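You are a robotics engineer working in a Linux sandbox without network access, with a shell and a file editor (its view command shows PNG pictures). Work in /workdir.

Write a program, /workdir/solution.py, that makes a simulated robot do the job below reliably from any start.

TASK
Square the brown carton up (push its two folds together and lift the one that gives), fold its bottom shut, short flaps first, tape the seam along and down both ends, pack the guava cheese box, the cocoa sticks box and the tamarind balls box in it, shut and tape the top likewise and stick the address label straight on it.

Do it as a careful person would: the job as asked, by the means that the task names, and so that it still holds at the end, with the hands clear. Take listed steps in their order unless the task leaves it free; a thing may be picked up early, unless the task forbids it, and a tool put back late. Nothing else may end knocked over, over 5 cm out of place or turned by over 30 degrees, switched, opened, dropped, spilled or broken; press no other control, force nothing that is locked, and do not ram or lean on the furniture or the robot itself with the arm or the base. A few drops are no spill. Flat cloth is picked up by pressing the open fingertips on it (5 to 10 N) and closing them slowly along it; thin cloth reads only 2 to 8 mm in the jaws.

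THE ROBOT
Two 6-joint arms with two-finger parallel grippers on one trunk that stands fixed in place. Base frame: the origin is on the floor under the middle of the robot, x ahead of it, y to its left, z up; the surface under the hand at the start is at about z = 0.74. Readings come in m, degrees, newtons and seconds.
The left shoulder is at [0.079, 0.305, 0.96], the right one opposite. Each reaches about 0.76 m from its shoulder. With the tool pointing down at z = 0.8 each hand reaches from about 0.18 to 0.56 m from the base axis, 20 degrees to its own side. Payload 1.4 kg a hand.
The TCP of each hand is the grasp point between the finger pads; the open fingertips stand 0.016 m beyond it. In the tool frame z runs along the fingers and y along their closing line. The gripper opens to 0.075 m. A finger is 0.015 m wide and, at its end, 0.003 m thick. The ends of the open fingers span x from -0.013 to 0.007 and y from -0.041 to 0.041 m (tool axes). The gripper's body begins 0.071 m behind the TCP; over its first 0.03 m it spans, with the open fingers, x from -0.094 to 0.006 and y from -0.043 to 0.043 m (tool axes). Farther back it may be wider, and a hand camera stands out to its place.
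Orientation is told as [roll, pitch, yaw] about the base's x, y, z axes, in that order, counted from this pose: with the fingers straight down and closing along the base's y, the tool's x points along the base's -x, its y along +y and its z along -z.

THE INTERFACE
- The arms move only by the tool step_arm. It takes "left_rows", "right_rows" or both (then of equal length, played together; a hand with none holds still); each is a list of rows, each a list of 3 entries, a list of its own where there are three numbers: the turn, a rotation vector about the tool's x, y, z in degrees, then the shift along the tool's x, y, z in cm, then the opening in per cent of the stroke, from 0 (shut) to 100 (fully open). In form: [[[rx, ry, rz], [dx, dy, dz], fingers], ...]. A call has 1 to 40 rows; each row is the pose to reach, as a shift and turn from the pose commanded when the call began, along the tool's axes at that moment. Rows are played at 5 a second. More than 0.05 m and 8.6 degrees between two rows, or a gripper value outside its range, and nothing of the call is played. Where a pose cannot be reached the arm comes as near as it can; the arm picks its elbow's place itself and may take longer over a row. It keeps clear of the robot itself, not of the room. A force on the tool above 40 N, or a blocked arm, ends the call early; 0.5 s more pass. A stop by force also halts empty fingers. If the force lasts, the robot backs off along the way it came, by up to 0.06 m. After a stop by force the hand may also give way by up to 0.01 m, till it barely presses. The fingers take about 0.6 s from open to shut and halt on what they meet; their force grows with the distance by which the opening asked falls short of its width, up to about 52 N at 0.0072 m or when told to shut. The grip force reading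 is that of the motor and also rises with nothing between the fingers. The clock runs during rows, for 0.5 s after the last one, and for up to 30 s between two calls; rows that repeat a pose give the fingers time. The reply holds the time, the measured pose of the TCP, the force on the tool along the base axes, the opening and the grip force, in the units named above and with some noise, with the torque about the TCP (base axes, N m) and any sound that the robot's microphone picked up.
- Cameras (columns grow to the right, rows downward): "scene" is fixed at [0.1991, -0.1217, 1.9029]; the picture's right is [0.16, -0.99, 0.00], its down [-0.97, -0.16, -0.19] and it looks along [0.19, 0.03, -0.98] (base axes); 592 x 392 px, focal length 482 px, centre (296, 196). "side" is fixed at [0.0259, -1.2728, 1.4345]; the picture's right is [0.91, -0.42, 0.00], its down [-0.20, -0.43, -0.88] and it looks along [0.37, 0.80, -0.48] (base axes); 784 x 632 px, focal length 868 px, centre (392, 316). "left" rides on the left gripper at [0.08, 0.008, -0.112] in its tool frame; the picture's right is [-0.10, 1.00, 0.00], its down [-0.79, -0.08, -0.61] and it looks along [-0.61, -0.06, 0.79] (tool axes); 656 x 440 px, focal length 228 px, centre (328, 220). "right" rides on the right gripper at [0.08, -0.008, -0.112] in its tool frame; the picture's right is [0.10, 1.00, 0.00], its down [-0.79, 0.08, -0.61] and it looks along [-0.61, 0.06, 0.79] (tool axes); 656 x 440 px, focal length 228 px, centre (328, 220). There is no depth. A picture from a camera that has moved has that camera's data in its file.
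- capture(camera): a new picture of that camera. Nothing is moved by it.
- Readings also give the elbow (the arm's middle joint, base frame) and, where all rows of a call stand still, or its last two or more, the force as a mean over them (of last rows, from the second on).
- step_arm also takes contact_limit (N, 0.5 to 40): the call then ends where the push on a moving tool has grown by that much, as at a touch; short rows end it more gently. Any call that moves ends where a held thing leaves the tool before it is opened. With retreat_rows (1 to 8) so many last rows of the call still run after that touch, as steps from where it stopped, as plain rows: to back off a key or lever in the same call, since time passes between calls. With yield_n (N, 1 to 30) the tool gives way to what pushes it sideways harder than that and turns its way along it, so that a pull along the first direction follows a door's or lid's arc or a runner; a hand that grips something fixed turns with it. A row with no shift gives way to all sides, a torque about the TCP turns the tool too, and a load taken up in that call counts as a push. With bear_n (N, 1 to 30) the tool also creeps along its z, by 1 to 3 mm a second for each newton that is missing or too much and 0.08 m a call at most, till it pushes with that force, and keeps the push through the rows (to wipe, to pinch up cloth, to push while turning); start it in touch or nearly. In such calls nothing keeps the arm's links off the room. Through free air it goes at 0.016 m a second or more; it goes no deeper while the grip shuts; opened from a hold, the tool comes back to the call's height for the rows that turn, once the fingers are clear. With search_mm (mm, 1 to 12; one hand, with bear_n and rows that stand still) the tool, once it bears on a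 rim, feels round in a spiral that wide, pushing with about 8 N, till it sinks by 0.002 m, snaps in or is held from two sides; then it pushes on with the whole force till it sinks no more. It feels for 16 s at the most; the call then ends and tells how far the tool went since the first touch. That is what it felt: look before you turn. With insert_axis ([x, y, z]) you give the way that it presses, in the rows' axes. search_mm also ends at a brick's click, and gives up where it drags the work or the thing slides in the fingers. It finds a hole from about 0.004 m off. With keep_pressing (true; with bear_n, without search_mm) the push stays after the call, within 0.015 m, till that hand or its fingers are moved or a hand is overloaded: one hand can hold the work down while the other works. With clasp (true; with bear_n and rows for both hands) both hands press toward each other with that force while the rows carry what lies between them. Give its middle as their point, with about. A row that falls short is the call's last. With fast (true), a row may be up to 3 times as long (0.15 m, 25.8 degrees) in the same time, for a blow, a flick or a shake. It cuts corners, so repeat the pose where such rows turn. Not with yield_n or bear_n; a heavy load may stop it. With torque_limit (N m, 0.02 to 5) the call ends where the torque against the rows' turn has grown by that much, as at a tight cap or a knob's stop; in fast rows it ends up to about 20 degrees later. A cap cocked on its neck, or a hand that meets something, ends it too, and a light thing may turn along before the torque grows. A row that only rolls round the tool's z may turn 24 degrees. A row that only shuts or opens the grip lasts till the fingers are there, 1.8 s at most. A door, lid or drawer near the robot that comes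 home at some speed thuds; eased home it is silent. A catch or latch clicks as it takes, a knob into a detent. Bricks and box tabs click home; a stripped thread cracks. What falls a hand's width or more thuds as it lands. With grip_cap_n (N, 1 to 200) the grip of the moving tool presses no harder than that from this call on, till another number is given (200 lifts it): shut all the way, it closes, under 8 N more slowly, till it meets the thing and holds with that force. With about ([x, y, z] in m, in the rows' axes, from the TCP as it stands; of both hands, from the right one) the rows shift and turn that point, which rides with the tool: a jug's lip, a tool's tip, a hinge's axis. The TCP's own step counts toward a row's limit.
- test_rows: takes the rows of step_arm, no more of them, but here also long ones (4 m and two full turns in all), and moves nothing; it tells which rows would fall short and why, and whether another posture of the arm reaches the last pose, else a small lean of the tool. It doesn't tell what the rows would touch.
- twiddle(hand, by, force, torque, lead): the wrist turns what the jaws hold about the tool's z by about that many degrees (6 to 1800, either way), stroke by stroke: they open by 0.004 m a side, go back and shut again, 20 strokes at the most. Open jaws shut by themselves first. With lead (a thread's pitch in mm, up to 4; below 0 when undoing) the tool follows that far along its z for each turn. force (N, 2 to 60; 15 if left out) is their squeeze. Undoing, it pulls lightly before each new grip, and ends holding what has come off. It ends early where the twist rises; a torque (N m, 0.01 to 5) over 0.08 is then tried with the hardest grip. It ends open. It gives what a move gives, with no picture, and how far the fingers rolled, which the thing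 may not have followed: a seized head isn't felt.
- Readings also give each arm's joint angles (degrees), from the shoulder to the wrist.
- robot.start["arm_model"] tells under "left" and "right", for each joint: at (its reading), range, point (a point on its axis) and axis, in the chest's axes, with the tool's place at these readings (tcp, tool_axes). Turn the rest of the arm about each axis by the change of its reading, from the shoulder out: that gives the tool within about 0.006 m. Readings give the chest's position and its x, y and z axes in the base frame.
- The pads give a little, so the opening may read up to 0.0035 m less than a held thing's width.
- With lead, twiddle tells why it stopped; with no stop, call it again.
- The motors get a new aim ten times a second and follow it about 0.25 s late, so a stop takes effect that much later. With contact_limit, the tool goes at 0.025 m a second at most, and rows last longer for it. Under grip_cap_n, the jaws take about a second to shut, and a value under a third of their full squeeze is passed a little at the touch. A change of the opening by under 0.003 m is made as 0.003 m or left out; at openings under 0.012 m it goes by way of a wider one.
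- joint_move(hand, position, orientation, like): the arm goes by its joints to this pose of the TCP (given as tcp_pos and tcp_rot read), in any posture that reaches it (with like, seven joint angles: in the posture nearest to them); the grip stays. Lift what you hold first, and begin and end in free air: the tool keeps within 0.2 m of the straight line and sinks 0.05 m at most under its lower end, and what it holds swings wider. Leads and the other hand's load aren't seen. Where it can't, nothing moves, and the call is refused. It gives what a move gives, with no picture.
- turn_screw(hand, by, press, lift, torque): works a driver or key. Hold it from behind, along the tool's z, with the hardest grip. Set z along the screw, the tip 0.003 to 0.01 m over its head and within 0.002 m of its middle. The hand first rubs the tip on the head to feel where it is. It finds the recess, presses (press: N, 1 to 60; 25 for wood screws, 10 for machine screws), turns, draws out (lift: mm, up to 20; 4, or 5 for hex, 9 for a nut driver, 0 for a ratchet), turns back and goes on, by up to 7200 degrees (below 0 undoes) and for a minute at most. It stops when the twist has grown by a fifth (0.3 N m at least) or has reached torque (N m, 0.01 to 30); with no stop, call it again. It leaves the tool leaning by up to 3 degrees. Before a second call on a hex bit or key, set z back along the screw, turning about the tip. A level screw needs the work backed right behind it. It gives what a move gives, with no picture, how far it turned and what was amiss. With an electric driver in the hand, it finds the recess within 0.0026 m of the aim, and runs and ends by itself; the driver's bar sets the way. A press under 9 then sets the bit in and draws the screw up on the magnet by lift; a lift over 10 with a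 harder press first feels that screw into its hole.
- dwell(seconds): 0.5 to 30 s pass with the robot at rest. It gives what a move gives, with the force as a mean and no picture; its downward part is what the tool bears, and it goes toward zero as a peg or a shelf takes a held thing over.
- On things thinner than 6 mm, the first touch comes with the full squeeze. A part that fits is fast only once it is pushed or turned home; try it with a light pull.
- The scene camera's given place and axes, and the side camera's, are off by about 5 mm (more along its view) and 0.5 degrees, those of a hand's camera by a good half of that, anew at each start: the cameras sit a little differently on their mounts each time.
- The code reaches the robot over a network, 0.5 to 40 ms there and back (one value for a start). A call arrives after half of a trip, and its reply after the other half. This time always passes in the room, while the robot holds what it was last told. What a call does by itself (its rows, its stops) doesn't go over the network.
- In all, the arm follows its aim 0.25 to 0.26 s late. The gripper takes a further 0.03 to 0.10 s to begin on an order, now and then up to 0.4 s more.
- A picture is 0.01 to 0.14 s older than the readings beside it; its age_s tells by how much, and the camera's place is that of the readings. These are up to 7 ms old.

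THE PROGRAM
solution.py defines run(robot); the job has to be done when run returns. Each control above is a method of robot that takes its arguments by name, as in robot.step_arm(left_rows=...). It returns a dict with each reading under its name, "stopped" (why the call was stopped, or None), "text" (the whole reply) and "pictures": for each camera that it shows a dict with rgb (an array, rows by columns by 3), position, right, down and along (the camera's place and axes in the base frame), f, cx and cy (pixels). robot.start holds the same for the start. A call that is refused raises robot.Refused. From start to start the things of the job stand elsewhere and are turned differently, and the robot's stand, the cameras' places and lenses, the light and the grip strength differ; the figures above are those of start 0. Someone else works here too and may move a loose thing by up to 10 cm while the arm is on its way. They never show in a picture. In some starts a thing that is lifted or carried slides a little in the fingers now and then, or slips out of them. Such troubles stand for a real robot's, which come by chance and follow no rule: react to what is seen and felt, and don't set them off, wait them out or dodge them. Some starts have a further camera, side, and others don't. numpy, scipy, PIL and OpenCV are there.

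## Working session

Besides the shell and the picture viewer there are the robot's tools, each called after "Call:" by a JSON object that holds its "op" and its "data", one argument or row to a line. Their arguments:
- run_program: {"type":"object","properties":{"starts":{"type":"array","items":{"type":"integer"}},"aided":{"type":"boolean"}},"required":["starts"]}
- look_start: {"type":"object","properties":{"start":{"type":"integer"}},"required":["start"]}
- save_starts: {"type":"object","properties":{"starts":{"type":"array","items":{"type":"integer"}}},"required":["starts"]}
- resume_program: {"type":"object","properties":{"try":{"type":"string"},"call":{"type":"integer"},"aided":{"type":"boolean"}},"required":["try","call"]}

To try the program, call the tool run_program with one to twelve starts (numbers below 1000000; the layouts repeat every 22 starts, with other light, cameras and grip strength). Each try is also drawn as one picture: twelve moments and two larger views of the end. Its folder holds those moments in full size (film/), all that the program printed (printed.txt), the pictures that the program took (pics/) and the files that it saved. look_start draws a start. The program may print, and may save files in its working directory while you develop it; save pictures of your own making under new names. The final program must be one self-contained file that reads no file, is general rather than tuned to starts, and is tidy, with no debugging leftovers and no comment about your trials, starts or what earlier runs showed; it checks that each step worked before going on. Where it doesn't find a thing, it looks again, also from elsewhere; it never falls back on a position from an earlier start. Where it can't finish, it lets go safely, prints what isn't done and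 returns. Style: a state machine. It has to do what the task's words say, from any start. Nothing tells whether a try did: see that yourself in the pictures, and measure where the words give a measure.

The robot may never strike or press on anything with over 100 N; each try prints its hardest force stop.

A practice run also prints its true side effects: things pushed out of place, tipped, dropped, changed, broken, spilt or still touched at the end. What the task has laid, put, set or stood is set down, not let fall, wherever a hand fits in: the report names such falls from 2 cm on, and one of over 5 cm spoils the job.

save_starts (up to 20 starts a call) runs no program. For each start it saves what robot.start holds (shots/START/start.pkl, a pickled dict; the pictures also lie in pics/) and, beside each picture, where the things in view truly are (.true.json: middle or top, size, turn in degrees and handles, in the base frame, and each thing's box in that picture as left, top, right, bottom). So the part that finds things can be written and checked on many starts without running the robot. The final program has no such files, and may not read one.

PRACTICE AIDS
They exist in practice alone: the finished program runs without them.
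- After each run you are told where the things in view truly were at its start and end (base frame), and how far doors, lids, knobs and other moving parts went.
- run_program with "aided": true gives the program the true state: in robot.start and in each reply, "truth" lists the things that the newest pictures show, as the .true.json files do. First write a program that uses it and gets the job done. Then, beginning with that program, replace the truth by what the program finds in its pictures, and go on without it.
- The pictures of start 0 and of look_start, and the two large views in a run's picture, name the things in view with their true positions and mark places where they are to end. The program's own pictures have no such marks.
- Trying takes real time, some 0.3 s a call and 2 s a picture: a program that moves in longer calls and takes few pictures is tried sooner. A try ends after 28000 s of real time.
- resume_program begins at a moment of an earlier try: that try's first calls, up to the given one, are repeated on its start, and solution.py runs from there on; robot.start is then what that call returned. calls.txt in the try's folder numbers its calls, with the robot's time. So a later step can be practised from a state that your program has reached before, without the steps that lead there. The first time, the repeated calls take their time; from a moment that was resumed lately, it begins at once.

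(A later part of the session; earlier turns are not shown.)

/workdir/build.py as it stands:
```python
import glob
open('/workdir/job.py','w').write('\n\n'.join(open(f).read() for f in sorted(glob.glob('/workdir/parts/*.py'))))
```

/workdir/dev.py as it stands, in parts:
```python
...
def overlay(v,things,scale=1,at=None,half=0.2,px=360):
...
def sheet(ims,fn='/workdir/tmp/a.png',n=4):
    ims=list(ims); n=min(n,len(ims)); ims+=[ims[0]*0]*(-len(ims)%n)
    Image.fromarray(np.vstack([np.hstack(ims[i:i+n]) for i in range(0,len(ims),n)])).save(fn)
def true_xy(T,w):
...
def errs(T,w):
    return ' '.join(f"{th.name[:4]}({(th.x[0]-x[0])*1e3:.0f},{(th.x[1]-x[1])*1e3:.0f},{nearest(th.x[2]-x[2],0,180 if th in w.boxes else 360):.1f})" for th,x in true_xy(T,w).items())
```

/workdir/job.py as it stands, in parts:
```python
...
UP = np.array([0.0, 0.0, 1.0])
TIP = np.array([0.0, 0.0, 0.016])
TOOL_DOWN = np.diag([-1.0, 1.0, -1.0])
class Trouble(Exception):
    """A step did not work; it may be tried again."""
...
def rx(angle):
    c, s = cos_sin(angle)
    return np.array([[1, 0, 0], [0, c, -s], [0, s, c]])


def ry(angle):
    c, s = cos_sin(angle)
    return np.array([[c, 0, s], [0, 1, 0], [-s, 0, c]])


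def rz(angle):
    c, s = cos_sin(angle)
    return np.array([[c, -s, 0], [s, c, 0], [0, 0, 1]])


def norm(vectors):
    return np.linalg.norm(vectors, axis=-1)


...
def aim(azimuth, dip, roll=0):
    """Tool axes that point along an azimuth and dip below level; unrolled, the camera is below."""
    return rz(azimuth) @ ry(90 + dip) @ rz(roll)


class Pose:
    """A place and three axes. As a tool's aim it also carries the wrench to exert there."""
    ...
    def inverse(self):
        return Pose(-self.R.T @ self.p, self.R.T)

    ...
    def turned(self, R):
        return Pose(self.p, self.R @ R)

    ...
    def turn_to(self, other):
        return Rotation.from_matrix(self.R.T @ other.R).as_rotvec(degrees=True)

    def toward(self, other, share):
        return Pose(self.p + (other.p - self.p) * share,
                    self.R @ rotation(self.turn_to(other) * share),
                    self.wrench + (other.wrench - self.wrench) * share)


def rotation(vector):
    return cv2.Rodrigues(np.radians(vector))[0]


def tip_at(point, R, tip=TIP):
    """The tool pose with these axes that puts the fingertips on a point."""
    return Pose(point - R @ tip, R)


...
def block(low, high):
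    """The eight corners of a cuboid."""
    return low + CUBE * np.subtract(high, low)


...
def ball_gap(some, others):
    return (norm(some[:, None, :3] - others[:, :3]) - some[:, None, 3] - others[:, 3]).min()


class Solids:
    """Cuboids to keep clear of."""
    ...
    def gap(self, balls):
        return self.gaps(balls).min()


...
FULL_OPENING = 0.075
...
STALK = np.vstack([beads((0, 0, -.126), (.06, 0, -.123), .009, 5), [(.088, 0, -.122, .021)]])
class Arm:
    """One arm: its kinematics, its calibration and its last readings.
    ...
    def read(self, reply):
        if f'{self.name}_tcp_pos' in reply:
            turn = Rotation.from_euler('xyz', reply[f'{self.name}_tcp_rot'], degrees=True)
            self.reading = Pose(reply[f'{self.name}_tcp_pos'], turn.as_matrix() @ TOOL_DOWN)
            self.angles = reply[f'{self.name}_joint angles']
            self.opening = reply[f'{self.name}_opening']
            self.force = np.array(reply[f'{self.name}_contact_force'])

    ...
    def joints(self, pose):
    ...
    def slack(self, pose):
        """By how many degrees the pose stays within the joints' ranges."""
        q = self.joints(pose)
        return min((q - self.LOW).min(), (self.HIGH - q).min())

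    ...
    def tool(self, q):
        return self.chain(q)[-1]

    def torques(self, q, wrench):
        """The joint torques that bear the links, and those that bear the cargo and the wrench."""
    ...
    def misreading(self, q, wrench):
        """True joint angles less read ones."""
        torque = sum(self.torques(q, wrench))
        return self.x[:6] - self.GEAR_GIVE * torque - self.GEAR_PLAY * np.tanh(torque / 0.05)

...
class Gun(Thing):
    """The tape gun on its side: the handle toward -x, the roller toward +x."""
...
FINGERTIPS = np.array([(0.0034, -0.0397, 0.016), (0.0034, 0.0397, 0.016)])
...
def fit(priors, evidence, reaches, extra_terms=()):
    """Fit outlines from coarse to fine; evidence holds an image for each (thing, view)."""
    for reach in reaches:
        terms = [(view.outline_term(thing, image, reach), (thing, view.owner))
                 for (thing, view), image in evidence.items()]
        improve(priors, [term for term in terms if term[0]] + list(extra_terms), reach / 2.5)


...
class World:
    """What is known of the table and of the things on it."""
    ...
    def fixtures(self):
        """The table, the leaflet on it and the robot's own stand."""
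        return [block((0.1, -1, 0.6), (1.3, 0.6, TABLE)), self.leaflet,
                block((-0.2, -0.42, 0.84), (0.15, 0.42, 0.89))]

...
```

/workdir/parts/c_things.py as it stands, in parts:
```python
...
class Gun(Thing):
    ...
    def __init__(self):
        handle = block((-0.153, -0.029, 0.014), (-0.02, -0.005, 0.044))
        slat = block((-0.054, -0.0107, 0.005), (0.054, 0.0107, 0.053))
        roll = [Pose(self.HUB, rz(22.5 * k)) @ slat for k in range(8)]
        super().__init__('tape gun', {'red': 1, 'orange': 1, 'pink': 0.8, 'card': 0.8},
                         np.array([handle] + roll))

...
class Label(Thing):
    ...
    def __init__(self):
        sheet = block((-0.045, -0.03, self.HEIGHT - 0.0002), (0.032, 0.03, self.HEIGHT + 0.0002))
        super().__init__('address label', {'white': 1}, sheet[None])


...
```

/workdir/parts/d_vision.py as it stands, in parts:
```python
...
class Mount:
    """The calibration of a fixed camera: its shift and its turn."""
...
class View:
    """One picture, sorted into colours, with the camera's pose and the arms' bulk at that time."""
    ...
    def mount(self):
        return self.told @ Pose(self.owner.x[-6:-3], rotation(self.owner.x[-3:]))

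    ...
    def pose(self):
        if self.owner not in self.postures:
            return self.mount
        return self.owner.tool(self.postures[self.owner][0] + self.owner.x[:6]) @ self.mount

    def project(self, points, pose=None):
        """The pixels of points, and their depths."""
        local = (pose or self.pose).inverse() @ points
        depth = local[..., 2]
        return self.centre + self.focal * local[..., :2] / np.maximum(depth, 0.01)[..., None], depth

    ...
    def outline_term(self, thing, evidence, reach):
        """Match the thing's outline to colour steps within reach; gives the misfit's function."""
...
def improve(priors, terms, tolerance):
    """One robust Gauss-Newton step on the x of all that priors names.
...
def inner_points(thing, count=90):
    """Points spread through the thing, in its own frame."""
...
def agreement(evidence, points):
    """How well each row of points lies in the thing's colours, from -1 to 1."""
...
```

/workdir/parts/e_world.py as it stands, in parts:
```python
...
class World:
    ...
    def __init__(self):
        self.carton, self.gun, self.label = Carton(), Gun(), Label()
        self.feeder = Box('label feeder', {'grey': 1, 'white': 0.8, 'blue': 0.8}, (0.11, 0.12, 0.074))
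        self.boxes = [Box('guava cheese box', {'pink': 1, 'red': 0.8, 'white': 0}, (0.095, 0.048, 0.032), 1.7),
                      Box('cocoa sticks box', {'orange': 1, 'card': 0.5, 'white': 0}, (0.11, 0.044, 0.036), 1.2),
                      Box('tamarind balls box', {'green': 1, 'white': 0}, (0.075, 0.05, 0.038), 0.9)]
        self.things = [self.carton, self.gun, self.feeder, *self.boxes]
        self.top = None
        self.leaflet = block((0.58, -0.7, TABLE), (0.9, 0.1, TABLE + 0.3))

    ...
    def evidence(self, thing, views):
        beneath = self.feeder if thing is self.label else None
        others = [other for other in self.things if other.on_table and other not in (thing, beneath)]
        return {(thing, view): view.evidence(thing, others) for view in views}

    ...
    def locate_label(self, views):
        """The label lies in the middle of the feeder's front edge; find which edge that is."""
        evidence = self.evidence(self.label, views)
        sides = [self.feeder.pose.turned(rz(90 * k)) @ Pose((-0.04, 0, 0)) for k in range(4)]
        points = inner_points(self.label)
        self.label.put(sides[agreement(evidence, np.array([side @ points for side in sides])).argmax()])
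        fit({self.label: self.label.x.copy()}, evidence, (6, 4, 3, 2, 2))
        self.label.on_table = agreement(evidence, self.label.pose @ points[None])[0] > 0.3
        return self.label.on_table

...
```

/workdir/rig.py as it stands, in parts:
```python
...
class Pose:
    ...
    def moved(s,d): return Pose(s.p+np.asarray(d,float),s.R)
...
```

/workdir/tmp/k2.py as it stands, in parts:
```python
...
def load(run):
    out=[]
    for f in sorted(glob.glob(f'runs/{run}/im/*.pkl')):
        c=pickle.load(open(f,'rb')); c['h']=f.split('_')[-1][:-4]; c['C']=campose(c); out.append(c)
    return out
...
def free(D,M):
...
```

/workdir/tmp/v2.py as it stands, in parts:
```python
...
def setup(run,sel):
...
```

View /workdir/tmp/a.png

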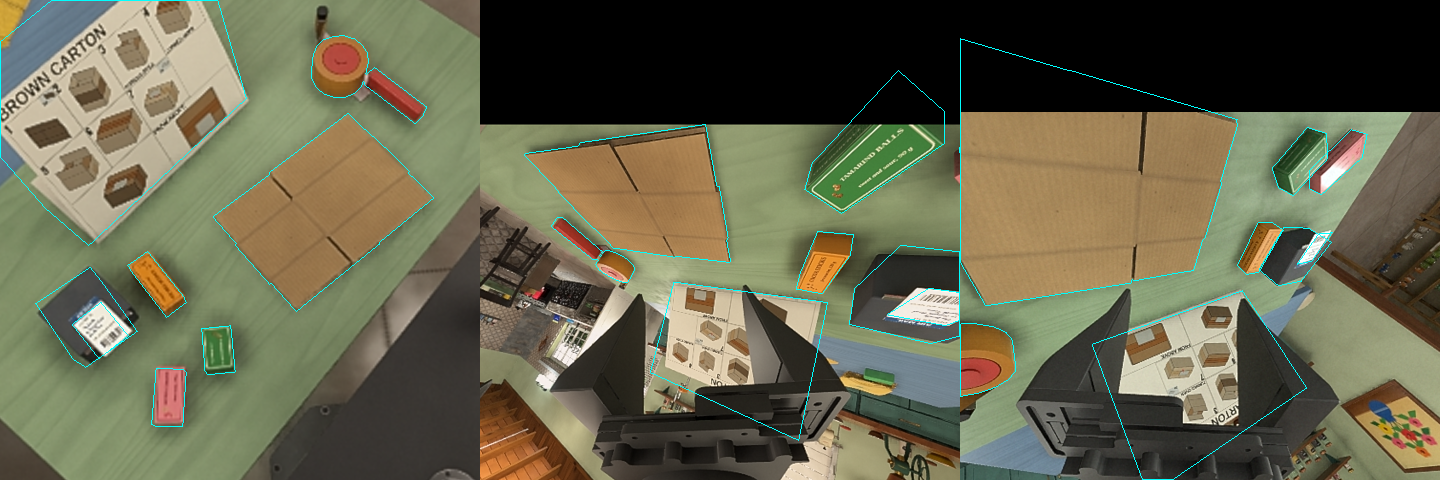

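```bash
cd /workdir; python3 - <<'E'
import re
s=open('parts/e_world.py').read()
s=s.replace("""        fit({self.label: self.label.x.copy()}, evidence, (6, 4, 3, 2, 2))
""","""        self.feeder.x[2] = self.label.x[2]
        fit({self.label: self.label.x.copy()}, evidence, (8, 6, 4, 3, 2, 2))
""").replace("Pose((-0.04, 0, 0))","Pose((-0.045, 0, 0))")
open('parts/e_world.py','w').write(s)
E
python3 build.py; cat > tmp/v3.py <<'E'
import sys; sys.path.insert(0,'/workdir'); sys.path.insert(0,'/workdir/tmp')
from v2 import *
class Par:
    def __init__(s,x,sg): s.x=np.array(x,float); s.sigma=np.array(sg,float)
for run in sys.argv[1:]:
    w,arms,V,T,ex,ok=setup(run,lambda i:True); things=w.things+[w.label]
    print(run,errs(T,w),[round(float(agreement(w.evidence(t,V),t.pose@inner_points(t)[None])[0]),2) for t in things])
    for t,x in true_xy(T,w).items(): t.x[:3]=x; t.sigma[:3]=(1e-4,1e-4,0.1)
    g=Par([-0.153,-0.029,0.014,-0.005,0.044,0.038,0.0075,0.054,0.005,0.053],[0.004]*10)
    def gs():
        x=g.x; slat=block((-x[7],-0.0107,x[8]),(x[7],0.0107,x[9]))
        return np.array([block(x[:3],(-0.02,x[3],x[4]))]+[Pose((x[5],x[6],0),rz(22.5*k))@slat for k in range(8)])
    w.gun.shape=gs
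    f=Par([0.055,0.06,0.074,-0.045,0.032,0.03,0.075],[0.004]*7); w.feeder.shape=lambda:block((-f.x[0],-f.x[1],0),f.x[:3])[None]
    w.label.shape=lambda:block((f.x[3],-f.x[5],f.x[6]-2e-4),(f.x[4],f.x[5],f.x[6]+2e-4))[None]
    pri={v.owner:0*v.owner.x for v in V}; pri.update({t:t.x.copy() for t in things+[g,f]})
    ev={}
    for t in things: ev.update(w.evidence(t,V))
    for reach in(12,8,6,4,3,2,2,2):
        terms=[(v.outline_term(t,im,reach),(t,v.owner,{w.gun:g,w.feeder:f,w.label:f}.get(t))) for (t,v),im in ev.items()]; terms=[t for t in terms if t[0]]
        improve(pri,terms+ex,reach/2.5)
    print('  res',[(t.name[:4],round(float(r.mean()),2),round(float(r.std()),2)) for t in things for r in [np.concatenate([fn() for fn,d in terms if d[0] is t])]])
    print('  gun',(g.x*1e3).round(1),'feeder',(f.x*1e3).round(1),w.feeder.pose.inverse()@w.label.pose.p)
    for a,e in zip(arms,ex): print('    ',a.x[:6].round(2),(a.x[6:9]*1e3).round(1),a.x[9:].round(2),e[0]()[:4].round(1))
E
python3 tmp/v3.py 059_start15 059_start3 059_start5
```

```text
059_start15 tape(-10,-0,1.3) addr(-3,-1,-0.8) brow(-7,-1,-0.3) guav(-5,1,-0.3) coco(-5,-0,0.6) tama(-4,0,-0.3) [0.99, 0.94, 0.98, 0.97, 1.0, 0.7, 0.94]
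  res [('brow', -0.06, 1.04), ('tape', -0.25, 0.94), ('labe', -0.14, 1.11), ('guav', 0.38, 1.2), ('coco', -0.02, 0.94), ('tama', 0.03, 1.21), ('addr', -0.31, 1.11)]
  gun [-155.8  -22.2   12.    -8.6   47.9   34.6    8.3   53.6    3.7   55. ] feeder [ 51.5  57.9  73.3 -46.   33.4  29.8  74.7] [-0.041  0.001  0.   ]
     [ 0.16 -0.46  0.08  0.47  0.7  -0.28] [ 1.2 -0.8  2.5] [ 0.15  0.07 -0.43] [-0.4 -0.1 -0.3  1.5]
     [-1.09 -0.03 -0.46  1.08  1.46  4.01] [ 2.3  1.5 -1.4] [-0.34  0.21  0.21] [ 0.2  0.3  1.2 -0.9]
059_start3 tape(-5,2,0.1) addr(-2,1,-0.3) brow(-3,1,0.2) guav(-2,9,-1.1) coco(-3,1,-0.3) tama(-2,2,0.3) [0.99, 0.96, 0.95, 0.95, 1.0, 0.72, 0.97]
  res [('brow', -0.05, 1.01), ('tape', -0.0, 1.17), ('labe', 0.16, 1.08), ('guav', 0.57, 1.19), ('coco', -0.24, 0.76), ('tama', 0.37, 1.14), ('addr', -0.18, 0.81)]
  gun [-155.6  -29.6   11.6   -9.2   43.3   34.3    8.    53.6    4.6   55. ] feeder [ 49.6  57.7  72.9 -47.4  34.2  30.5  74.9] [-0.043  0.     0.   ]
     [-0.33 -0.7   0.24  0.05  1.76 -0.79] [-2.4 -2.8  2.5] [ 0.24 -0.23 -0.25] [-0.5 -0.1  0.3 -1.1]
     [-0.44 -0.37 -0.49  0.63  0.86 -3.75] [-0.2 -2.7 -1.9] [-0.14  0.29 -0.04] [ 0.2  0.2 -0.6  0. ]
059_start5 tape(-2,3,0.2) addr(3,4,-6.5) brow(-1,1,-0.6) guav(1,4,-2.1) coco(0,1,-0.1) tama(-0,0,-0.6) [0.99, 0.97, 0.96, 0.98, 1.0, 0.55, 0.8]
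  res [('brow', 0.06, 0.87), ('tape', -0.1, 0.92), ('labe', 0.08, 0.96), ('guav', 0.46, 1.2), ('coco', -0.16, 0.92), ('tama', 0.19, 1.04), ('addr', -0.23, 0.93)]
  gun [-151.6  -25.7   12.3   -7.6   45.7   38.3    9.1   54.     2.9   53.4] feeder [ 51.1  58.1  72.8 -45.2  33.8  30.5  75.3] [-0.044 -0.001  0.   ]
     [ 0.41 -0.27  0.01  0.   -0.99  1.47] [ 1.8 -2.6  2.8] [-0.21  0.03 -0.47] [-0.1 -2.5 -0.3 -2.8]
     [-0.42 -0.56 -0.31  0.19  0.23  2.66] [-2.  -1.7  0.2] [-0.37  0.02  0.19] [ 0.4  0.9  0.9 -0.4]
```

```bash
cd /workdir; cat > tmp/v4.py <<'E'
import sys; sys.path.insert(0,'/workdir'); sys.path.insert(0,'/workdir/tmp')
from v2 import *
out={}
for run in sys.argv[1:]:
    w,arms,V,T,ex,ok=setup(run,lambda i:True); things=[w.carton,w.gun,*w.boxes,w.label]
    for t,x in true_xy(T,w).items(): t.x[:3]=x
    sd=[]; rec=[]
    for v in V:
        P=v.pose; own=v.owner; v.owner=Mount(); v.owner.sigma*=4; v.told=P; ev={}
        for t in things: ev.update(w.evidence(t,[v]))
        fit({v.owner:np.zeros(6)},ev,(12,8,6,4,3,2,2))
        r=[v.outline_term(t,im,2) for (t,_),im in ev.items()]
        sd.append([np.std(f()) if f else np.nan for f in r]); rec.append(v.pose)
    print(run,np.nanmedian(sd,0)); out[run]=rec
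    sheet([overlay(v,things,at=t.pose@p,half=h,px=370) for v in(V[8],V[30]) for t,p,h in((w.carton,(-.17,.1,0),.05),(w.carton,(-.17,-.1,0),.05),(w.boxes[0],(0,0,0.02),.07),(w.boxes[2],(0,0,0.02),.06))])
pickle.dump(out,open('tmp/free.pkl','wb'))
E
python3 tmp/v4.py 059_start5 059_start3 059_start15
```

```text
059_start5 [0.599 0.727 0.507 0.402 0.567 0.512]
059_start3 [0.58  0.844 0.584 0.379 0.742 0.464]
059_start15 [0.605 0.706 0.446 0.363 0.73  0.559]
```

View /workdir/tmp/a.png

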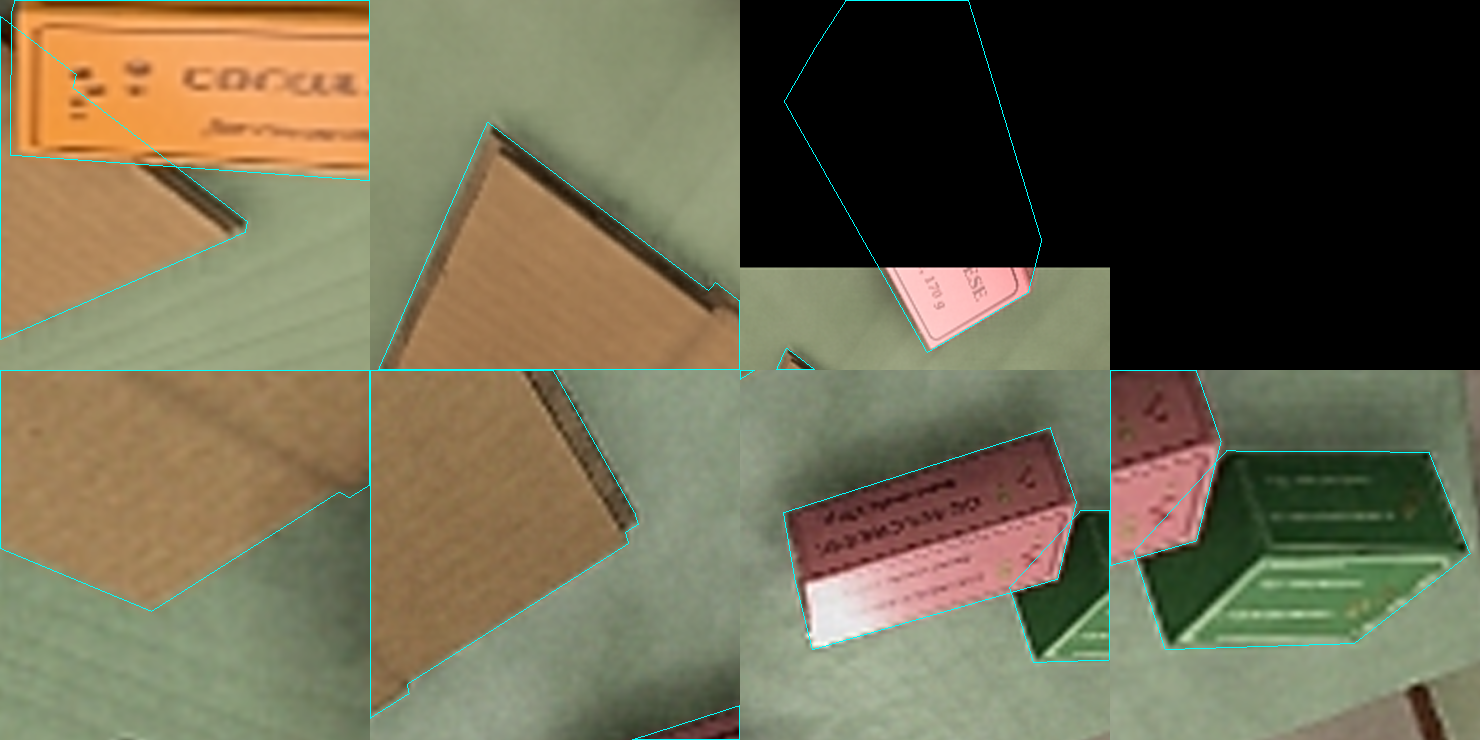

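```bash
cd /workdir; sed -i 's/handle = block((-0.153, -0.029, 0.014), (-0.02, -0.005, 0.044))/handle = block((-0.153, -0.027, 0.013), (-0.02, -0.008, 0.045))/; s/(-0.054, -0.0107, 0.005), (0.054, 0.0107, 0.053)/(-0.054, -0.0107, 0.004), (0.054, 0.0107, 0.054)/; s/(0.032, 0.03, self.HEIGHT/(0.033, 0.03, self.HEIGHT/' parts/c_things.py; sed -i 's/(0.11, 0.12, 0.074)/(0.102, 0.116, 0.073)/; s/Pose((-0.045, 0, 0))/Pose((-0.043, 0, 0))/' parts/e_world.py; python3 build.py
cat > tmp/v5.py <<'E'
import sys; sys.path.insert(0,'/workdir'); sys.path.insert(0,'/workdir/tmp')
import rig
from v2 import *
for run in sys.argv[1:]:
    w,arms,V,T,ex,ok=setup(run,lambda i:True); things=[w.carton,w.gun,*w.boxes,w.label]
    D,M=pickle.load(open(f'tmp/m_{run}.pkl','rb')); V2=V[:1]+[None]+V[1:]
    for t,x in true_xy(T,w).items(): t.x[:3]=x; t.sigma[:3]=(1e-4,1e-4,0.1)
    info=[(getattr(v.owner,'name',None),v.told) for v in V]
    for v in V: P=v.pose; v.owner=Mount(); v.owner.sigma*=4; v.told=P
    def ep(a,b,ra,rb):
        def f():
            A,B=a.pose,b.pose; p,q=ra@A.R.T,rb@B.R.T; t=B.p-A.p; u,v=np.cross(t,p),np.cross(t,q)
            return 3*(u*q).sum(1)/np.sqrt((u*u).sum(1)+(v*v).sum(1))*228
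        return f,(a.owner,b.owner)
    E=[ep(V2[i],V2[j],*m) for (i,j),m in M.items() if 1 not in(i,j)]
    pri={v.owner:0*v.owner.x for v in V}; pri.update({t:t.x.copy() for t in things}); ev={}
    for t in things: ev.update(w.evidence(t,V))
    fit(pri,ev,(12,8,6,4,3,3,2,2,2,2),E)
    n=[sum(len(f()) for t in things for f in[v.outline_term(t,ev[t,v],2)] if f) for v in V]
    tips={a.name:V[2 if a.side>0 else 30].project(FINGERTIPS,info[2 if a.side>0 else 30][1]@Pose(a.x[6:9],rotation(a.x[9:])))[0] for a in arms}
    pickle.dump(([(h,d['meas'][h],m,v.pose,k) for (h,m),v,d,k in zip(info[1:],V[1:],D[2:],n[1:])],[t.x for t in things]),open(f'tmp/ref_{run}.pkl','wb')); print(run,errs(T,w),n)
E
python3 tmp/v5.py 059_start5 059_start3 059_start15
cat > tmp/v6.py <<'E'
import sys; sys.path.insert(0,'/workdir'); import rig
from dev import *
from scipy.optimize import least_squares
np.set_printoptions(precision=2)
data=[(Arm(h),[(Pose(m.p,m.R),mo,C) for hh,m,mo,C,n in pickle.load(open(f,'rb'))[0] if hh==h and n>120]) for f in sorted(glob.glob('tmp/ref_*.pkl')) for h in('left','right')]
data=[(a,[(a.joints(m),sum(a.torques(a.joints(m),np.zeros(6))),mo,C) for m,mo,C in d]) for a,d in data]
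def run(extra,sg):
  print(extra)
  for a,d in data:
    S=np.r_[a.sigma,sg]
    def res(z):
        x=z*S; e=x[12:]; r=[]
        for q,tau,mo,C in d:
            give=a.GEAR_GIVE+(np.r_[0,e[:4],0] if extra=='give' else 0); play=a.GEAR_PLAY+(e[4] if extra=='give' else 0)*np.array([0,0,0,1,1,1])
            P=a.tool(q+x[:6]-give*tau-play*np.tanh(tau/0.05)); m=mo@Pose(x[6:9],rotation(x[9:12]))
            if extra=='base': P=Pose(a.base+e[:3],rotation(np.r_[e[3:5],0]))@P.moved(-a.base)
            T=C@m.inverse(); r.append(np.r_[(P@TIP-T@TIP)/0.0007,P.turn_to(T)/0.1])
        return np.r_[np.ravel(r),z]
    s=least_squares(res,np.zeros(len(S)),loss='soft_l1'); x=s.x*S; r=s.fun[:-len(S)].reshape(-1,6)
    print('  ',len(d),'mm',np.std(r[:,:3],0)*0.7,'deg',np.std(r[:,3:],0)*0.1,x[:6],x[6:9]*1e3,x[12:]*(1 if extra!='base' else [1e3,1e3,1e3,1,1]))
run('none',[]); run('base',[0.004]*3+[0.4]*2); run('give',[0.1,0.1,0.5,0.5,0.2])
E
python3 tmp/v6.py
```

```text
059_start5 tape(0,0,0.2) addr(-0,0,0.1) brow(-0,-0,-0.5) guav(0,0,-0.0) coco(-0,0,-0.0) tama(0,0,-0.1) [372, 232, 270, 282, 281, 339, 350, 285, 608, 443, 414, 237, 250, 258, 357, 296, 405, 404, 394, 422, 323, 467, 482, 343, 308, 470, 365, 440, 483, 357, 480, 287, 228, 211, 207, 218, 195, 196, 247, 326, 249]
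059_start3 tape(-0,0,0.2) addr(-0,0,-0.0) brow(0,-0,0.3) guav(-0,0,-0.1) coco(0,0,-0.1) tama(-0,-0,0.2) [405, 400, 367, 474, 474, 435, 393, 301, 423, 366, 240, 309, 342, 377, 286, 427, 457, 471, 167, 260, 266, 500, 499, 374, 429, 314, 238, 224, 224, 210, 240, 241, 232, 212, 279, 306, 290, 517, 468, 213, 285]
059_start15 tape(-0,-0,0.1) addr(-0,0,-0.1) brow(0,-1,-0.0) guav(-0,0,-0.1) coco(0,0,0.4) tama(-0,0,0.0) [309, 325, 335, 358, 250, 335, 274, 289, 381, 275, 417, 460, 331, 339, 440, 190, 353, 404, 362, 472, 307, 508, 312, 385, 279, 281, 381, 571, 536, 471, 221, 245, 236, 280, 225, 225, 215, 210, 194, 179, 337]
none
   20 mm [0.78 0.78 0.93] deg [0.18 0.19 0.15] [ 0.25 -0.17 -0.24  0.65  0.58 -0.62] [ 0.17 -0.03  2.33] []
   20 mm [1.13 1.49 1.42] deg [0.23 0.17 0.16] [-0.93  0.36 -1.06  1.43  1.33  4.16] [ 0.82  2.65 -1.57] []
   20 mm [1.21 0.92 1.46] deg [0.24 0.23 0.15] [-0.34 -0.22  0.03 -0.12  1.94 -1.09] [-3.93 -3.    1.61] []
   20 mm [0.85 0.85 1.3 ] deg [0.22 0.33 0.2 ] [-0.1  -0.58  0.24 -0.16  0.59 -3.7 ] [ 0.85 -0.55 -2.46] []
   20 mm [0.76 0.53 0.5 ] deg [0.08 0.12 0.11] [ 0.38 -0.21  0.07 -0.17 -1.01  1.08] [ 1.44 -1.96  1.75] []
   20 mm [0.76 0.79 0.64] deg [0.2  0.2  0.17] [-0.36 -0.84  0.63 -0.71  0.23  2.79] [-2.18  0.23 -2.12] []
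base
   20 mm [0.61 0.63 0.45] deg [0.08 0.09 0.11] [ 0.04  0.17  0.22  0.42  0.29 -1.06] [0.6  0.64 1.32] [ 2.97  0.51 -1.04 -0.01 -0.85]
   20 mm [0.43 0.79 0.7 ] deg [0.13 0.13 0.16] [-0.26 -0.2   0.23  0.95  1.49  4.81] [ 2.29  2.25 -2.57] [ 6.1  -4.91 -0.29 -0.15 -0.46]
   20 mm [0.62 0.74 0.5 ] deg [0.06 0.08 0.1 ] [-0.27  0.33  0.03  0.13  1.35 -1.4 ] [-2.38 -2.03  0.3 ] [ 0.88 -1.19 -3.73 -0.01 -1.16]
   20 mm [0.68 0.73 0.55] deg [0.09 0.09 0.12] [-0.14  0.43  0.35 -0.41  0.96 -3.53] [ 0.15  0.1  -3.06] [-0.38 -0.   -0.83 -0.27 -1.16]
   20 mm [0.67 0.54 0.42] deg [0.07 0.09 0.09] [ 0.19 -0.19 -0.08  0.07 -1.08  0.84] [ 1.4  -1.6   1.91] [ 1.61  1.37 -1.87  0.01 -0.24]
   20 mm [0.43 0.65 0.36] deg [0.08 0.1  0.13] [ 0.    0.21  0.13 -0.54  0.35  3.21] [-2.   -0.16 -1.48] [-1.39 -3.1  -0.95 -0.12 -0.93]
give
   20 mm [0.81 0.75 1.02] deg [0.1  0.18 0.15] [ 0.24  0.1  -0.16  0.72  0.67 -0.63] [0.17 0.19 1.85] [-0.01 -0.04  0.09 -0.13 -0.15]
   20 mm [1.07 1.48 1.04] deg [0.21 0.16 0.17] [-0.93  0.92 -0.83  1.32  1.26  4.19] [ 0.97  2.91 -1.96] [-0.06 -0.05 -0.02 -0.53  0.04]
   20 mm [1.37 0.92 1.49] deg [0.12 0.15 0.16] [-0.33  0.23  0.22 -0.09  1.96 -1.11] [-3.86 -2.37  0.77] [-0.03 -0.04 -0.2  -0.61 -0.11]
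   20 mm [0.69 0.97 1.35] deg [0.12 0.23 0.23] [-0.06 -0.57  0.05 -0.41  0.44 -3.62] [ 0.72  0.67 -3.66] [ 0.    0.08 -0.05 -0.89 -0.14]
   20 mm [0.8  0.49 0.45] deg [0.07 0.11 0.1 ] [ 0.38  0.01  0.07 -0.03 -1.03  1.09] [ 1.45 -1.73  1.48] [-0.02 -0.   -0.18  0.2  -0.07]
   20 mm [0.83 0.78 0.68] deg [0.11 0.14 0.19] [-0.28 -0.73  0.52 -0.97  0.1   2.87] [-2.21  1.26 -3.25] [-0.01  0.07  0.01 -0.51 -0.12]
```

```bash
cd /workdir; ls parts; python3 - <<'E'
from dev import *
print({str(pickle.load(open(d+'/start.pkl','rb'))['chest axes']) for d in glob.glob('shots/*')})
E=[]
for d in sorted(glob.glob('shots/*')):
    st=pickle.load(open(d+'/start.pkl','rb'))
    for h in('left','right'):
        a=Arm(h); a.read(st); q=a.joints(a.reading); r=np.array(a.angles)[[0,1,3,4,5,6]]
        E.append(np.r_[q-r*[-1,1,1,1,1,-1]+[0,0,0,0,90,0],q[4]+r[4]-90])
print(np.mean(E,0),np.std(E,0))
E
```

```text
a_geometry.py
b_arm.py
c_things.py
d_vision.py
e_world.py
{'[[1.0, -0.0004, 0.0], [0.0004, 1.0, 0.0], [0.0, 0.0, 1.0]]', '[[1.0, 0.0, 0.0], [0.0, 1.0, 0.0], [0.0, 0.0, 1.0]]'}
[15.788 -0.009  0.011  0.006  0.247 15.565  0.361] [26.274  0.053  0.067  0.048  0.316 26.122  0.488]
```

```bash
cd /workdir; python3 - <<'E'
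s=open('tmp/v6.py').read()
s=s.replace("""            T=C@m.inverse()""","""            if extra=='tilt': P=Pose(a.base,rotation(np.r_[0,e[0],0]))@P.moved(-a.base)
            if extra=='rot': P=Pose(P.p,rotation(e[:3])@P.R)
            if extra=='scale': P=a.tool(q+x[:6]-give*tau-play*np.tanh(tau/0.05)+e*(q-[0,20,90,30,0,0])/100)
            T=C@m.inverse()""")
s=s[:s.index("run('none'")]+"run('tilt',[1.]); run('rot',[1.,1,1]); run('scale',[1.]*6)"
open('tmp/v6.py','w').write(s)
E
python3 tmp/v6.py
```

```text
tilt
   20 mm [0.7  0.74 0.71] deg [0.1  0.12 0.12] [ 0.26  0.44 -0.15  0.49  0.26 -0.89] [ 0.84 -0.06  1.95] [-0.8]
   20 mm [1.08 1.49 1.39] deg [0.23 0.15 0.16] [-0.92  0.7  -0.99  1.34  1.37  4.18] [ 0.76  2.83 -1.74] [-0.36]
   20 mm [0.8  0.65 0.79] deg [0.06 0.08 0.1 ] [-0.31  0.67  0.14 -0.34  1.36 -1.42] [-2.56 -2.79  1.06] [-1.14]
   20 mm [0.65 0.74 0.65] deg [0.1  0.12 0.12] [-0.1   0.51  0.59 -0.61  0.79 -3.57] [ 0.46  0.2  -2.93] [-1.23]
   20 mm [0.75 0.53 0.49] deg [0.08 0.11 0.1 ] [ 0.39 -0.13  0.1  -0.2  -1.08  1.03] [ 1.57 -2.    1.75] [-0.13]
   20 mm [0.79 0.76 0.54] deg [0.12 0.11 0.13] [-0.3  -0.06  0.84 -1.    0.26  2.87] [-2.27  0.86 -2.64] [-0.81]
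rot
   20 mm [0.78 0.94 0.72] deg [0.12 0.09 0.14] [ 0.39 -0.07 -0.39  0.85  0.17 -1.1 ] [0.79 0.32 2.18] [ 0.32 -0.62 -0.33]
   20 mm [1.29 1.41 1.37] deg [0.14 0.13 0.16] [-1.13  0.36 -1.16  1.63  1.55  4.75] [ 0.97  2.43 -1.  ] [-0.24 -0.32  0.79]
   20 mm [1.1  1.   1.45] deg [0.08 0.09 0.11] [-0.18  0.24 -0.62  0.66  1.29 -1.44] [-2.74 -1.99  1.29] [ 0.16 -1.06 -0.11]
   20 mm [1.22 0.66 1.09] deg [0.09 0.09 0.13] [-0.21  0.01 -0.44  0.66  1.15 -3.38] [-0.4   0.25 -2.95] [-0.5  -1.12  0.17]
   20 mm [0.73 0.54 0.5 ] deg [0.07 0.09 0.09] [ 0.44 -0.14 -0.04 -0.03 -1.08  0.81] [ 1.45 -1.78  1.8 ] [ 0.02 -0.23 -0.28]
   20 mm [0.65 0.86 0.59] deg [0.08 0.1  0.13] [-0.43 -0.29 -0.04  0.07  0.48  3.28] [-2.43  0.7  -2.36] [-0.26 -0.91  0.48]
scale
   20 mm [0.73 0.7  1.09] deg [0.09 0.19 0.14] [ 0.37 -0.12 -0.37  0.71  0.65 -0.64] [ 0.25 -0.29  2.21] [0.35 0.22 0.36 0.02 0.62 0.01]
   20 mm [0.99 1.24 0.96] deg [0.23 0.16 0.12] [-0.9   0.44 -1.09  1.33  1.25  4.14] [ 1.13  3.01 -2.19] [-0.26 -0.54  0.26 -0.17  0.4  -0.24]
   20 mm [1.28 0.95 1.54] deg [0.11 0.16 0.17] [-0.19 -0.13 -0.03 -0.25  1.95 -1.1 ] [-3.91 -2.95  1.17] [ 0.33 -0.01  0.29  0.24  0.82 -0.09]
   20 mm [0.73 1.09 1.34] deg [0.12 0.21 0.18] [-0.15 -0.62  0.37 -0.38  0.38 -3.68] [ 0.75  0.07 -2.8 ] [ 0.46  0.28  0.31  0.05  1.23 -0.04]
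   20 mm [0.69 0.53 0.47] deg [0.08 0.12 0.08] [ 0.54 -0.21  0.08 -0.18 -1.02  1.08] [ 1.49 -2.08  1.88] [ 0.33 -0.03  0.17  0.3   0.14  0.1 ]
   20 mm [0.78 0.68 0.53] deg [0.13 0.18 0.11] [-0.38 -0.93  0.68 -0.64  0.05  2.85] [-2.14  0.21 -1.88] [ 0.74  0.26  0.11 -0.42  0.92 -0.07]
```

```bash
cd /workdir; cat > ed.py <<'E'
import glob,subprocess
def rep(part,*pairs):
    f=glob.glob(f'/workdir/parts/{part}_*.py')[0] if len(part)==1 else part; s=open(f).read()
    for a,b in zip(pairs[::2],pairs[1::2]):
        if '…' in a:
            x,y=a.split('…'); assert s.count(x)==1,(s.count(x),x); i=s.index(x); j=s.index(y,i+len(x))+len(y); s=s[:i]+b+s[j:]
        else: assert s.count(a)==1,(s.count(a),a); s=s.replace(a,b)
    open(f,'w').write(s); subprocess.run(['python3','/workdir/build.py'])
E
python3 - <<'E'
from ed import rep
rep('b',"the six joints' offsets, then the shift and the turn of the camera on its mount.","the six joints' offsets, the shift and the tilt of the arm's foot, and the shift and the turn\n    of the camera on its mount.",
"np.zeros(12)","np.zeros(17)","[0.6, 0.6, 0.6, 1.0, 1.2, 3.0] + [0.0025] * 3 + [0.25] * 3)","[0.4, 0.4, 0.4, 0.8, 1.2, 3.0] + [0.003] * 3 + [0.3, 0.8]\n                              + [0.0025] * 3 + [0.25] * 3)",
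"""        q = self.joints(pose)
        return min(""","""        q = self.joints(pose) - self.x[:6]
        return min(""",
"    def order(self, pose):","""    @property
    def footing(self):
        \"\"\"What takes a pose of the arm as drawn to that of the arm as mounted.\"\"\"
        return Pose(self.base + self.x[6:9], rx(self.x[9]) @ ry(self.x[10])) @ Pose(-self.base)

    def order(self, pose):""",
"""        q = self.joints(pose)
        give""","""        q = self.joints(self.footing.inverse() @ pose)
        give""",
"return self.tool(q + self.misreading(q, self.goal.wrench))","return self.footing @ self.tool(q + self.misreading(q, self.goal.wrench))")
rep('d',"        self.postures = {arm: (arm.joints(arm.pose) - arm.x[:6], arm.opening) for arm in arms}","""        self.postures = {arm: (arm.joints(arm.footing.inverse() @ arm.pose) - arm.x[:6], arm.opening)
                         for arm in arms}""",
"        return self.owner.tool(self.postures[self.owner][0] + self.owner.x[:6]) @ self.mount","""        arm = self.owner
        return arm.footing @ arm.tool(self.postures[arm][0] + arm.x[:6]) @ self.mount""")
rep('a',"import itertools","import heapq\nimport itertools")
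E
cat > parts/f_rig.py <<'E'
# ------------------------------------------------------------------------------ motion

class Rig:
    """Moves the arms in true coordinates, finds ways round things and takes pictures."""

    def __init__(self, robot, world):
        self.robot, self.world = robot, world
        self.left, self.right = self.arms = Arm('left'), Arm('right')
        self.scene, self.table_tints = Mount(), {}
        self.heard = []
        for arm in self.arms:
            arm.read(robot.start)
            arm.goal = arm.sent = arm.reading

    def other(self, arm):
        return self.right if arm is self.left else self.left

    def call(self, tool, **arguments):
        try:
            reply = getattr(self.robot, tool)(**arguments)
        except self.robot.Refused as refusal:
            raise Trouble(f'{tool} was refused: {refusal}') from None
        for arm in self.arms:
            arm.read(reply)
        for line in reply['text'].splitlines():
            if line.startswith('heard:'):
                self.heard += line.replace(',', ' ').split()[1:]
        return reply

    def look(self, owner):
        camera = 'scene' if owner is self.scene else owner.name
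        picture = self.call('capture', camera=camera)['pictures'][camera]
        return View(picture, owner, self.arms, self.table_tints)

    def play(self, paths, **options):
        """Run paths of one true pose a row; a stop on the way is trouble."""
        for start in range(0, len(next(iter(paths.values()))), 40):
            rows, last = {}, {}
            for arm, path in paths.items():
                orders = [arm.order(pose) for pose in path[start:start + 40]]
                last[arm] = path[start:start + 40][-1], orders[-1]
                rows[f'{arm.name}_rows'] = [
                    [arm.sent.turn_to(order).tolist(), (100 * (arm.sent.inverse() @ order.p)).tolist(),
                     100 * float(arm.jaws) / FULL_OPENING] for order in orders]
            reply = self.call('step_arm', **rows, **options)
            stop = reply['stopped'] or ('out of reach' if 'out of reach' in reply['text'] else None)
            for arm in paths:
                arm.goal, arm.sent = (arm.pose, arm.reading) if stop else last[arm]
                arm.in_step &= not stop
            if stop:
                raise Trouble(f'a move was stopped: {stop}')

    def move_together(self, ways, speed=0.1, **options):
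        """Move along straight lines through poses, as many for one arm as for the other."""
        ways = {arm: [arm.goal] + list(way) for arm, way in ways.items()}
        rows = np.max([[max(5 * norm(b.p - a.p) / speed, norm(a.turn_to(b)) / 6.5, 1e-3)
                        + norm((b.wrench - a.wrench)[:3]) / 2.5 for a, b in zip(way, way[1:])]
                       for way in ways.values()], 0)
        clock = np.r_[0, np.cumsum(rows)]
        ticks = np.linspace(0, clock[-1], math.ceil(clock[-1]) + 1)
        places = np.interp(ticks[all(arm.in_step for arm in ways):], clock, np.arange(len(clock)))
        legs = np.minimum(places.astype(int), len(rows) - 1)
        self.play({arm: [way[k].toward(way[k + 1], place - k) for k, place in zip(legs, places)]
                   for arm, way in ways.items()}, **options)

    def move(self, arm, *way, speed=0.1, **options):
        self.move_together({arm: way}, speed, **options)

    def grip(self, arm, jaws, force=200):
        arm.jaws = jaws
        self.move(arm, arm.goal, grip_cap_n=force)

    def settle(self, *arms):
        """Take up what the soft joints fall short of their aim in free air."""
        for arm in arms:
            arm.trim += np.clip(arm.joints(arm.goal) - arm.joints(arm.pose), -2.5, 2.5)
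        self.move_together({arm: [arm.goal] for arm in arms})

    def travel(self, arm, goal, jaws=None):
        """Go to a pose by any free way, and set the jaws on the way."""
        jaws = arm.jaws if jaws is None else jaws
        way = [arm.tool(q) for q in self.route(arm, arm.joints(goal), jaws)]
        arm.trim = np.zeros(6)
        if jaws != arm.jaws and len(way) > 1:
            self.move(arm, *way[:len(way) // 2], speed=0.2)
            way = way[len(way) // 2:]
        arm.jaws = jaws
        self.move(arm, *way, speed=0.2)
        if not arm.in_step:
            self.get_in_step(arm)

    def get_in_step(self, arm):
        """Rows count from the last command, which a stop leaves unknown: give an absolute one."""
        order = arm.order(arm.goal)
        turn = Rotation.from_matrix(order.R @ TOOL_DOWN).as_euler('xyz', degrees=True)
        try:
            reply = self.call('joint_move', hand=arm.name, position=order.p.tolist(),
                              orientation=turn.tolist(), like=list(arm.angles))
        except Trouble:
            return
        arm.in_step = not reply['stopped']
        arm.sent = order if arm.in_step else arm.reading

    def room(self, arm, q, obstacles, jaws=None):
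        """The arm's least distance from the obstacles and from itself."""
        balls = arm.balls(q, jaws)
        outriggers = balls[-len(STALK) - len(arm.cargo):][2:]
        return min(obstacles.gap(balls[3:]), ball_gap(outriggers, balls[:13]) + 0.015)

    def ease(self, arm, poses, obstacles, jaws=None):
        """The least margin that the poses leave, in degrees of a joint or in millimetres."""
        least = math.inf
        for pose in poses:
            least = min(least, arm.slack(pose) - 2)
            if least > 0:
                least = min(least, 1000 * self.room(arm, arm.joints(pose), obstacles, jaws))
            if least <= 0:
                break
        return least

    def route(self, arm, goal, jaws):
        """Joint angles in small steps to a goal, by the shortest way over a random roadmap."""
        start, other = arm.joints(arm.goal), self.other(arm)
        obstacles, beside = self.world.obstacles(), other.balls(other.joints(other.goal))
        levers = np.array([1, 1, 0.8, 0.5, 0.45, 0.35])

        def room(q, opening):
            return min(self.room(arm, q, obstacles, opening), ball_gap(arm.balls(q, opening), beside))

        ends = [(start, arm.jaws, room(start, arm.jaws)), (goal, jaws, room(goal, jaws))]

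        def free(q):
            distances = [norm((q - end) * levers) for end, _, _ in ends]
            wanted = min(gap - 0.002 + 0.001 * far for (_, _, gap), far in zip(ends, distances))
            return room(q, ends[np.argmin(distances)][1]) >= min(wanted, 0.025)

        def steps(a, b):
            return np.linspace(a, b, int(norm((b - a) * levers) / 1.5) + 2)[1:]

        def clear(a, b):
            return all(map(free, random.permutation(steps(a, b))))

        random = np.random.default_rng(len(self.heard))
        if clear(start, goal):
            return steps(start, goal)
        shares = np.clip(random.uniform(-0.5, 1.5, (600, 1)), 0, 1)
        spread = random.uniform(3, 28, (600, 1)) / np.sqrt(levers)
        samples = np.clip(start + shares * (goal - start) + random.normal(0, spread), arm.LOW + 7, arm.HIGH - 7)
        nodes = np.array([start, goal, *itertools.islice(filter(free, samples), 200)])
        lengths = norm((nodes[:, None] - nodes) * levers)
        reached, heap = set(), [(0, 0, [0])]
        while heap:
            _, length, path = heapq.heappop(heap)
            here = path[-1]
            if here in reached or (here and not clear(nodes[path[-2]], nodes[here])):
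                continue
            if here == 1:
                return np.vstack([steps(nodes[a], nodes[b]) for a, b in zip(path, path[1:])])
            reached.add(here)
            for k in set(range(len(nodes))) - reached:
                farther = length + lengths[here, k]
                heapq.heappush(heap, (farther + lengths[k, 1], farther, path + [k]))
        raise Trouble(f'the {arm.name} arm finds no free way')


def choose(options, ease, what, enough=8):
    """The first option with enough ease, or else the easiest that is possible at all."""
    best, most = None, 0
    for option in options:
        margin = ease(option)
        if margin >= enough:
            return option
        if margin > most:
            best, most = option, margin
    if best is None:
        raise Trouble(f'there is no way to {what}')
    return best
E
python3 build.py; cat > tmp/f1.py <<'E'
import sys; sys.path.insert(0,'/workdir')
from dev import *
R=Arm('right'); w=World(); O=Solids([w.fixtures()[0],w.fixtures()[2]])
def gun_at(M,x,z,psi,H):
    G=M.R@np.column_stack([(1,0,0),UP,(0,-1,0)])@rz(-psi)
    return Pose(M@(x,0,z)-G@Gun.ROLLER,G)@H
def ok(P): return R.slack(P)>6 and O.gap(R.balls(R.joints(P),0.02)[3:])>0.012
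def rng(M,pts,H):
    a=[p for p in range(0,140,5) if all(ok(gun_at(M,x,z,p,H)) for x,z in pts)]
    return f'{a[0]:3d}-{a[-1]:3d}' if a else '   -   '
for phi in(0,15,25):
  H=Pose((-0.04-phi*0.0004,-0.017,0.024),np.diag([1.,-1,-1])@ry(phi))
  for X,Y in((0.40,-0.17),(0.44,-0.17),(0.44,-0.12),(0.48,-0.17)):
    print(phi,X,Y,' | '.join(' '.join(rng(Pose((X,Y,z),rz(yaw)),p,H) for p in([(0.125,-0.055),(0.125,0.015)],[(0,0.014)],[(-0.125,0.014)],[(-0.125,-0.055)])) for z,yaw in((0.912,-85),(0.845,-85),(0.845,-95))))
E
python3 tmp/f1.py
```

```text
0 0.4 -0.17  25-135   0-135   0-135  10-130 |  55-110  10-135  10-130  30-110 |  55- 60   0-115   0-130   0-110
0 0.44 -0.17  25-135   0-135   0-135   0-135 |  50-115   0-135   0-135  10-110 |  50-110   0-135   0-135   0-115
0 0.44 -0.12  20-135   0-135   0-135   0-135 |  45-110   0-135   0-135  10-115 |  40-110   0-135   0-135  10-115
0 0.48 -0.17  20-135   0-135   0-135   0-135 |  45-125   0-135   0-135   0-115 |  40-115   0-135   0-135   0-115
15 0.4 -0.17  10-135   0-135  10-135  10-135 |  20-135   5-135  10-135  15-135 |  15-135   5-135  25-135  25-130
15 0.44 -0.17  10-135   0-135   0-135   0-135 |  20-135   0-135   0-135   0-135 |  10-135   0-135  15-135  15-135
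15 0.44 -0.12   5-135   0-135   0-135   0-135 |  10-135   0-135   0-135  10-135 |   5-135   0-135  45-135  40-135
15 0.48 -0.17   5-135   0-135   0-135   0-135 |  15-135   0-135   0-135   0-135 |   5-135   0-135  25-135  20-135
25 0.4 -0.17   5-135  15-135  40-135  30-135 |  10-135  15-135  30-135  25-135 |  10-135  20-135  50-135  45-135
25 0.44 -0.17   5-135   0-135  40-135  25-135 |  10-135   0-135  25-135  20-135 |   5-135  20-135  50-135  45-135
25 0.44 -0.12   0-135  15-135  60-135  45-135 |   5-135  15-135  50-135  40-135 |  10-135  20-135  65-135  55-135
25 0.48 -0.17   0-135   0-135  45-135  25-135 |   5-135   0-135  25-135  15-135 |   0-135  15-135  55-135  50-135
```

```bash
cd /workdir; cat > tmp/f2.py <<'E'
import sys; sys.path.insert(0,'/workdir')
from dev import *
w=World(); O=Solids([w.fixtures()[0],w.fixtures()[2]])
def ok(a,P): return a.slack(P)>5 and Rig.room(None,a,a.joints(P),O,0.07)>0.005
for a in(Arm('left'),Arm('right')):
  for roll in(0,180,90,-90):
    for beta in {0:(65,75),180:(45,55,65)}.get(roll,(25,40)):
      out=[]
      for X,Y,yaw in((0.435,-0.16,-85),(0.40,-0.16,-85),(0.435,-0.16,-100)):
        for z in(0.8,0.87):
          M=Pose((X,Y,z),rz(yaw)); good=[]
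          for phi in range(-120,91,5):
            P=M.turned(rx(-phi))@tip_at(np.array([-a.side*0.1086,0,0]),aim(90-90*a.side,90-beta,roll+180))
            if ok(a,P): good.append(phi)
          runs=np.split(good,np.nonzero(np.diff(good)>5)[0]+1); r=max(runs,key=len)
          out.append(f'{r[0]:4d}..{r[-1]:3d}' if len(r) else '    -    ')
      print(a.name[0],{0:'slant-in',180:'cam-in  '}.get(roll,f'flat{roll:4d}'),beta,' '.join(out))
E
python3 tmp/f2.py
```

```text
l slant-in 65     -      -75..-55     -      -65..-60     -      -90..-20
l slant-in 75     -      -80..-60     -      -65..-60     -     -105..-40
l cam-in   45  -70.. 40  -80.. 40  -65.. 55  -75.. 50  -70.. 15  -80.. 10
l cam-in   55  -65.. 60  -75.. 55  -60.. 70  -70.. 70  -70.. 20  -80.. 20
l cam-in   65  -55.. 75  -70.. 75  -50.. 75  -65.. 75  -70.. 30  -80.. 30
l flat  90 25  -65.. 15  -85.. 15  -65.. 30  -85.. 25  -65..  0  -85.. -5
l flat  90 40  -60.. 35  -85.. 30  -60.. 45  -80.. 45  -60..  5  -85..  5
l flat -90 25     -         -         -         -         -         -    
l flat -90 40     -         -         -         -         -         -    
r slant-in 65     -      -75..-15     -      -75..-10     -      -85.. 25
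r slant-in 75     -         -         -         -         -      -60.. 15
r cam-in   45  -10.. 15  -10..  5   -5.. 20   -5.. 10  -60.. 30  -65.. 20
r cam-in   55     -      -85..-85     -         -      -60.. 30  -70.. 20
r cam-in   65     -         -         -         -      -15.. 25  -15.. 15
r flat  90 25     -         -         -         -         -         -    
r flat  90 40     -         -         -         -         -         -    
r flat -90 25  -65.. 15  -80..  5  -65.. 20  -75.. 10  -65.. 25  -70.. 15
r flat -90 40  -60.. 10  -80..  0  -60.. 15  -80.. 10  -60.. 25  -75.. 20
```

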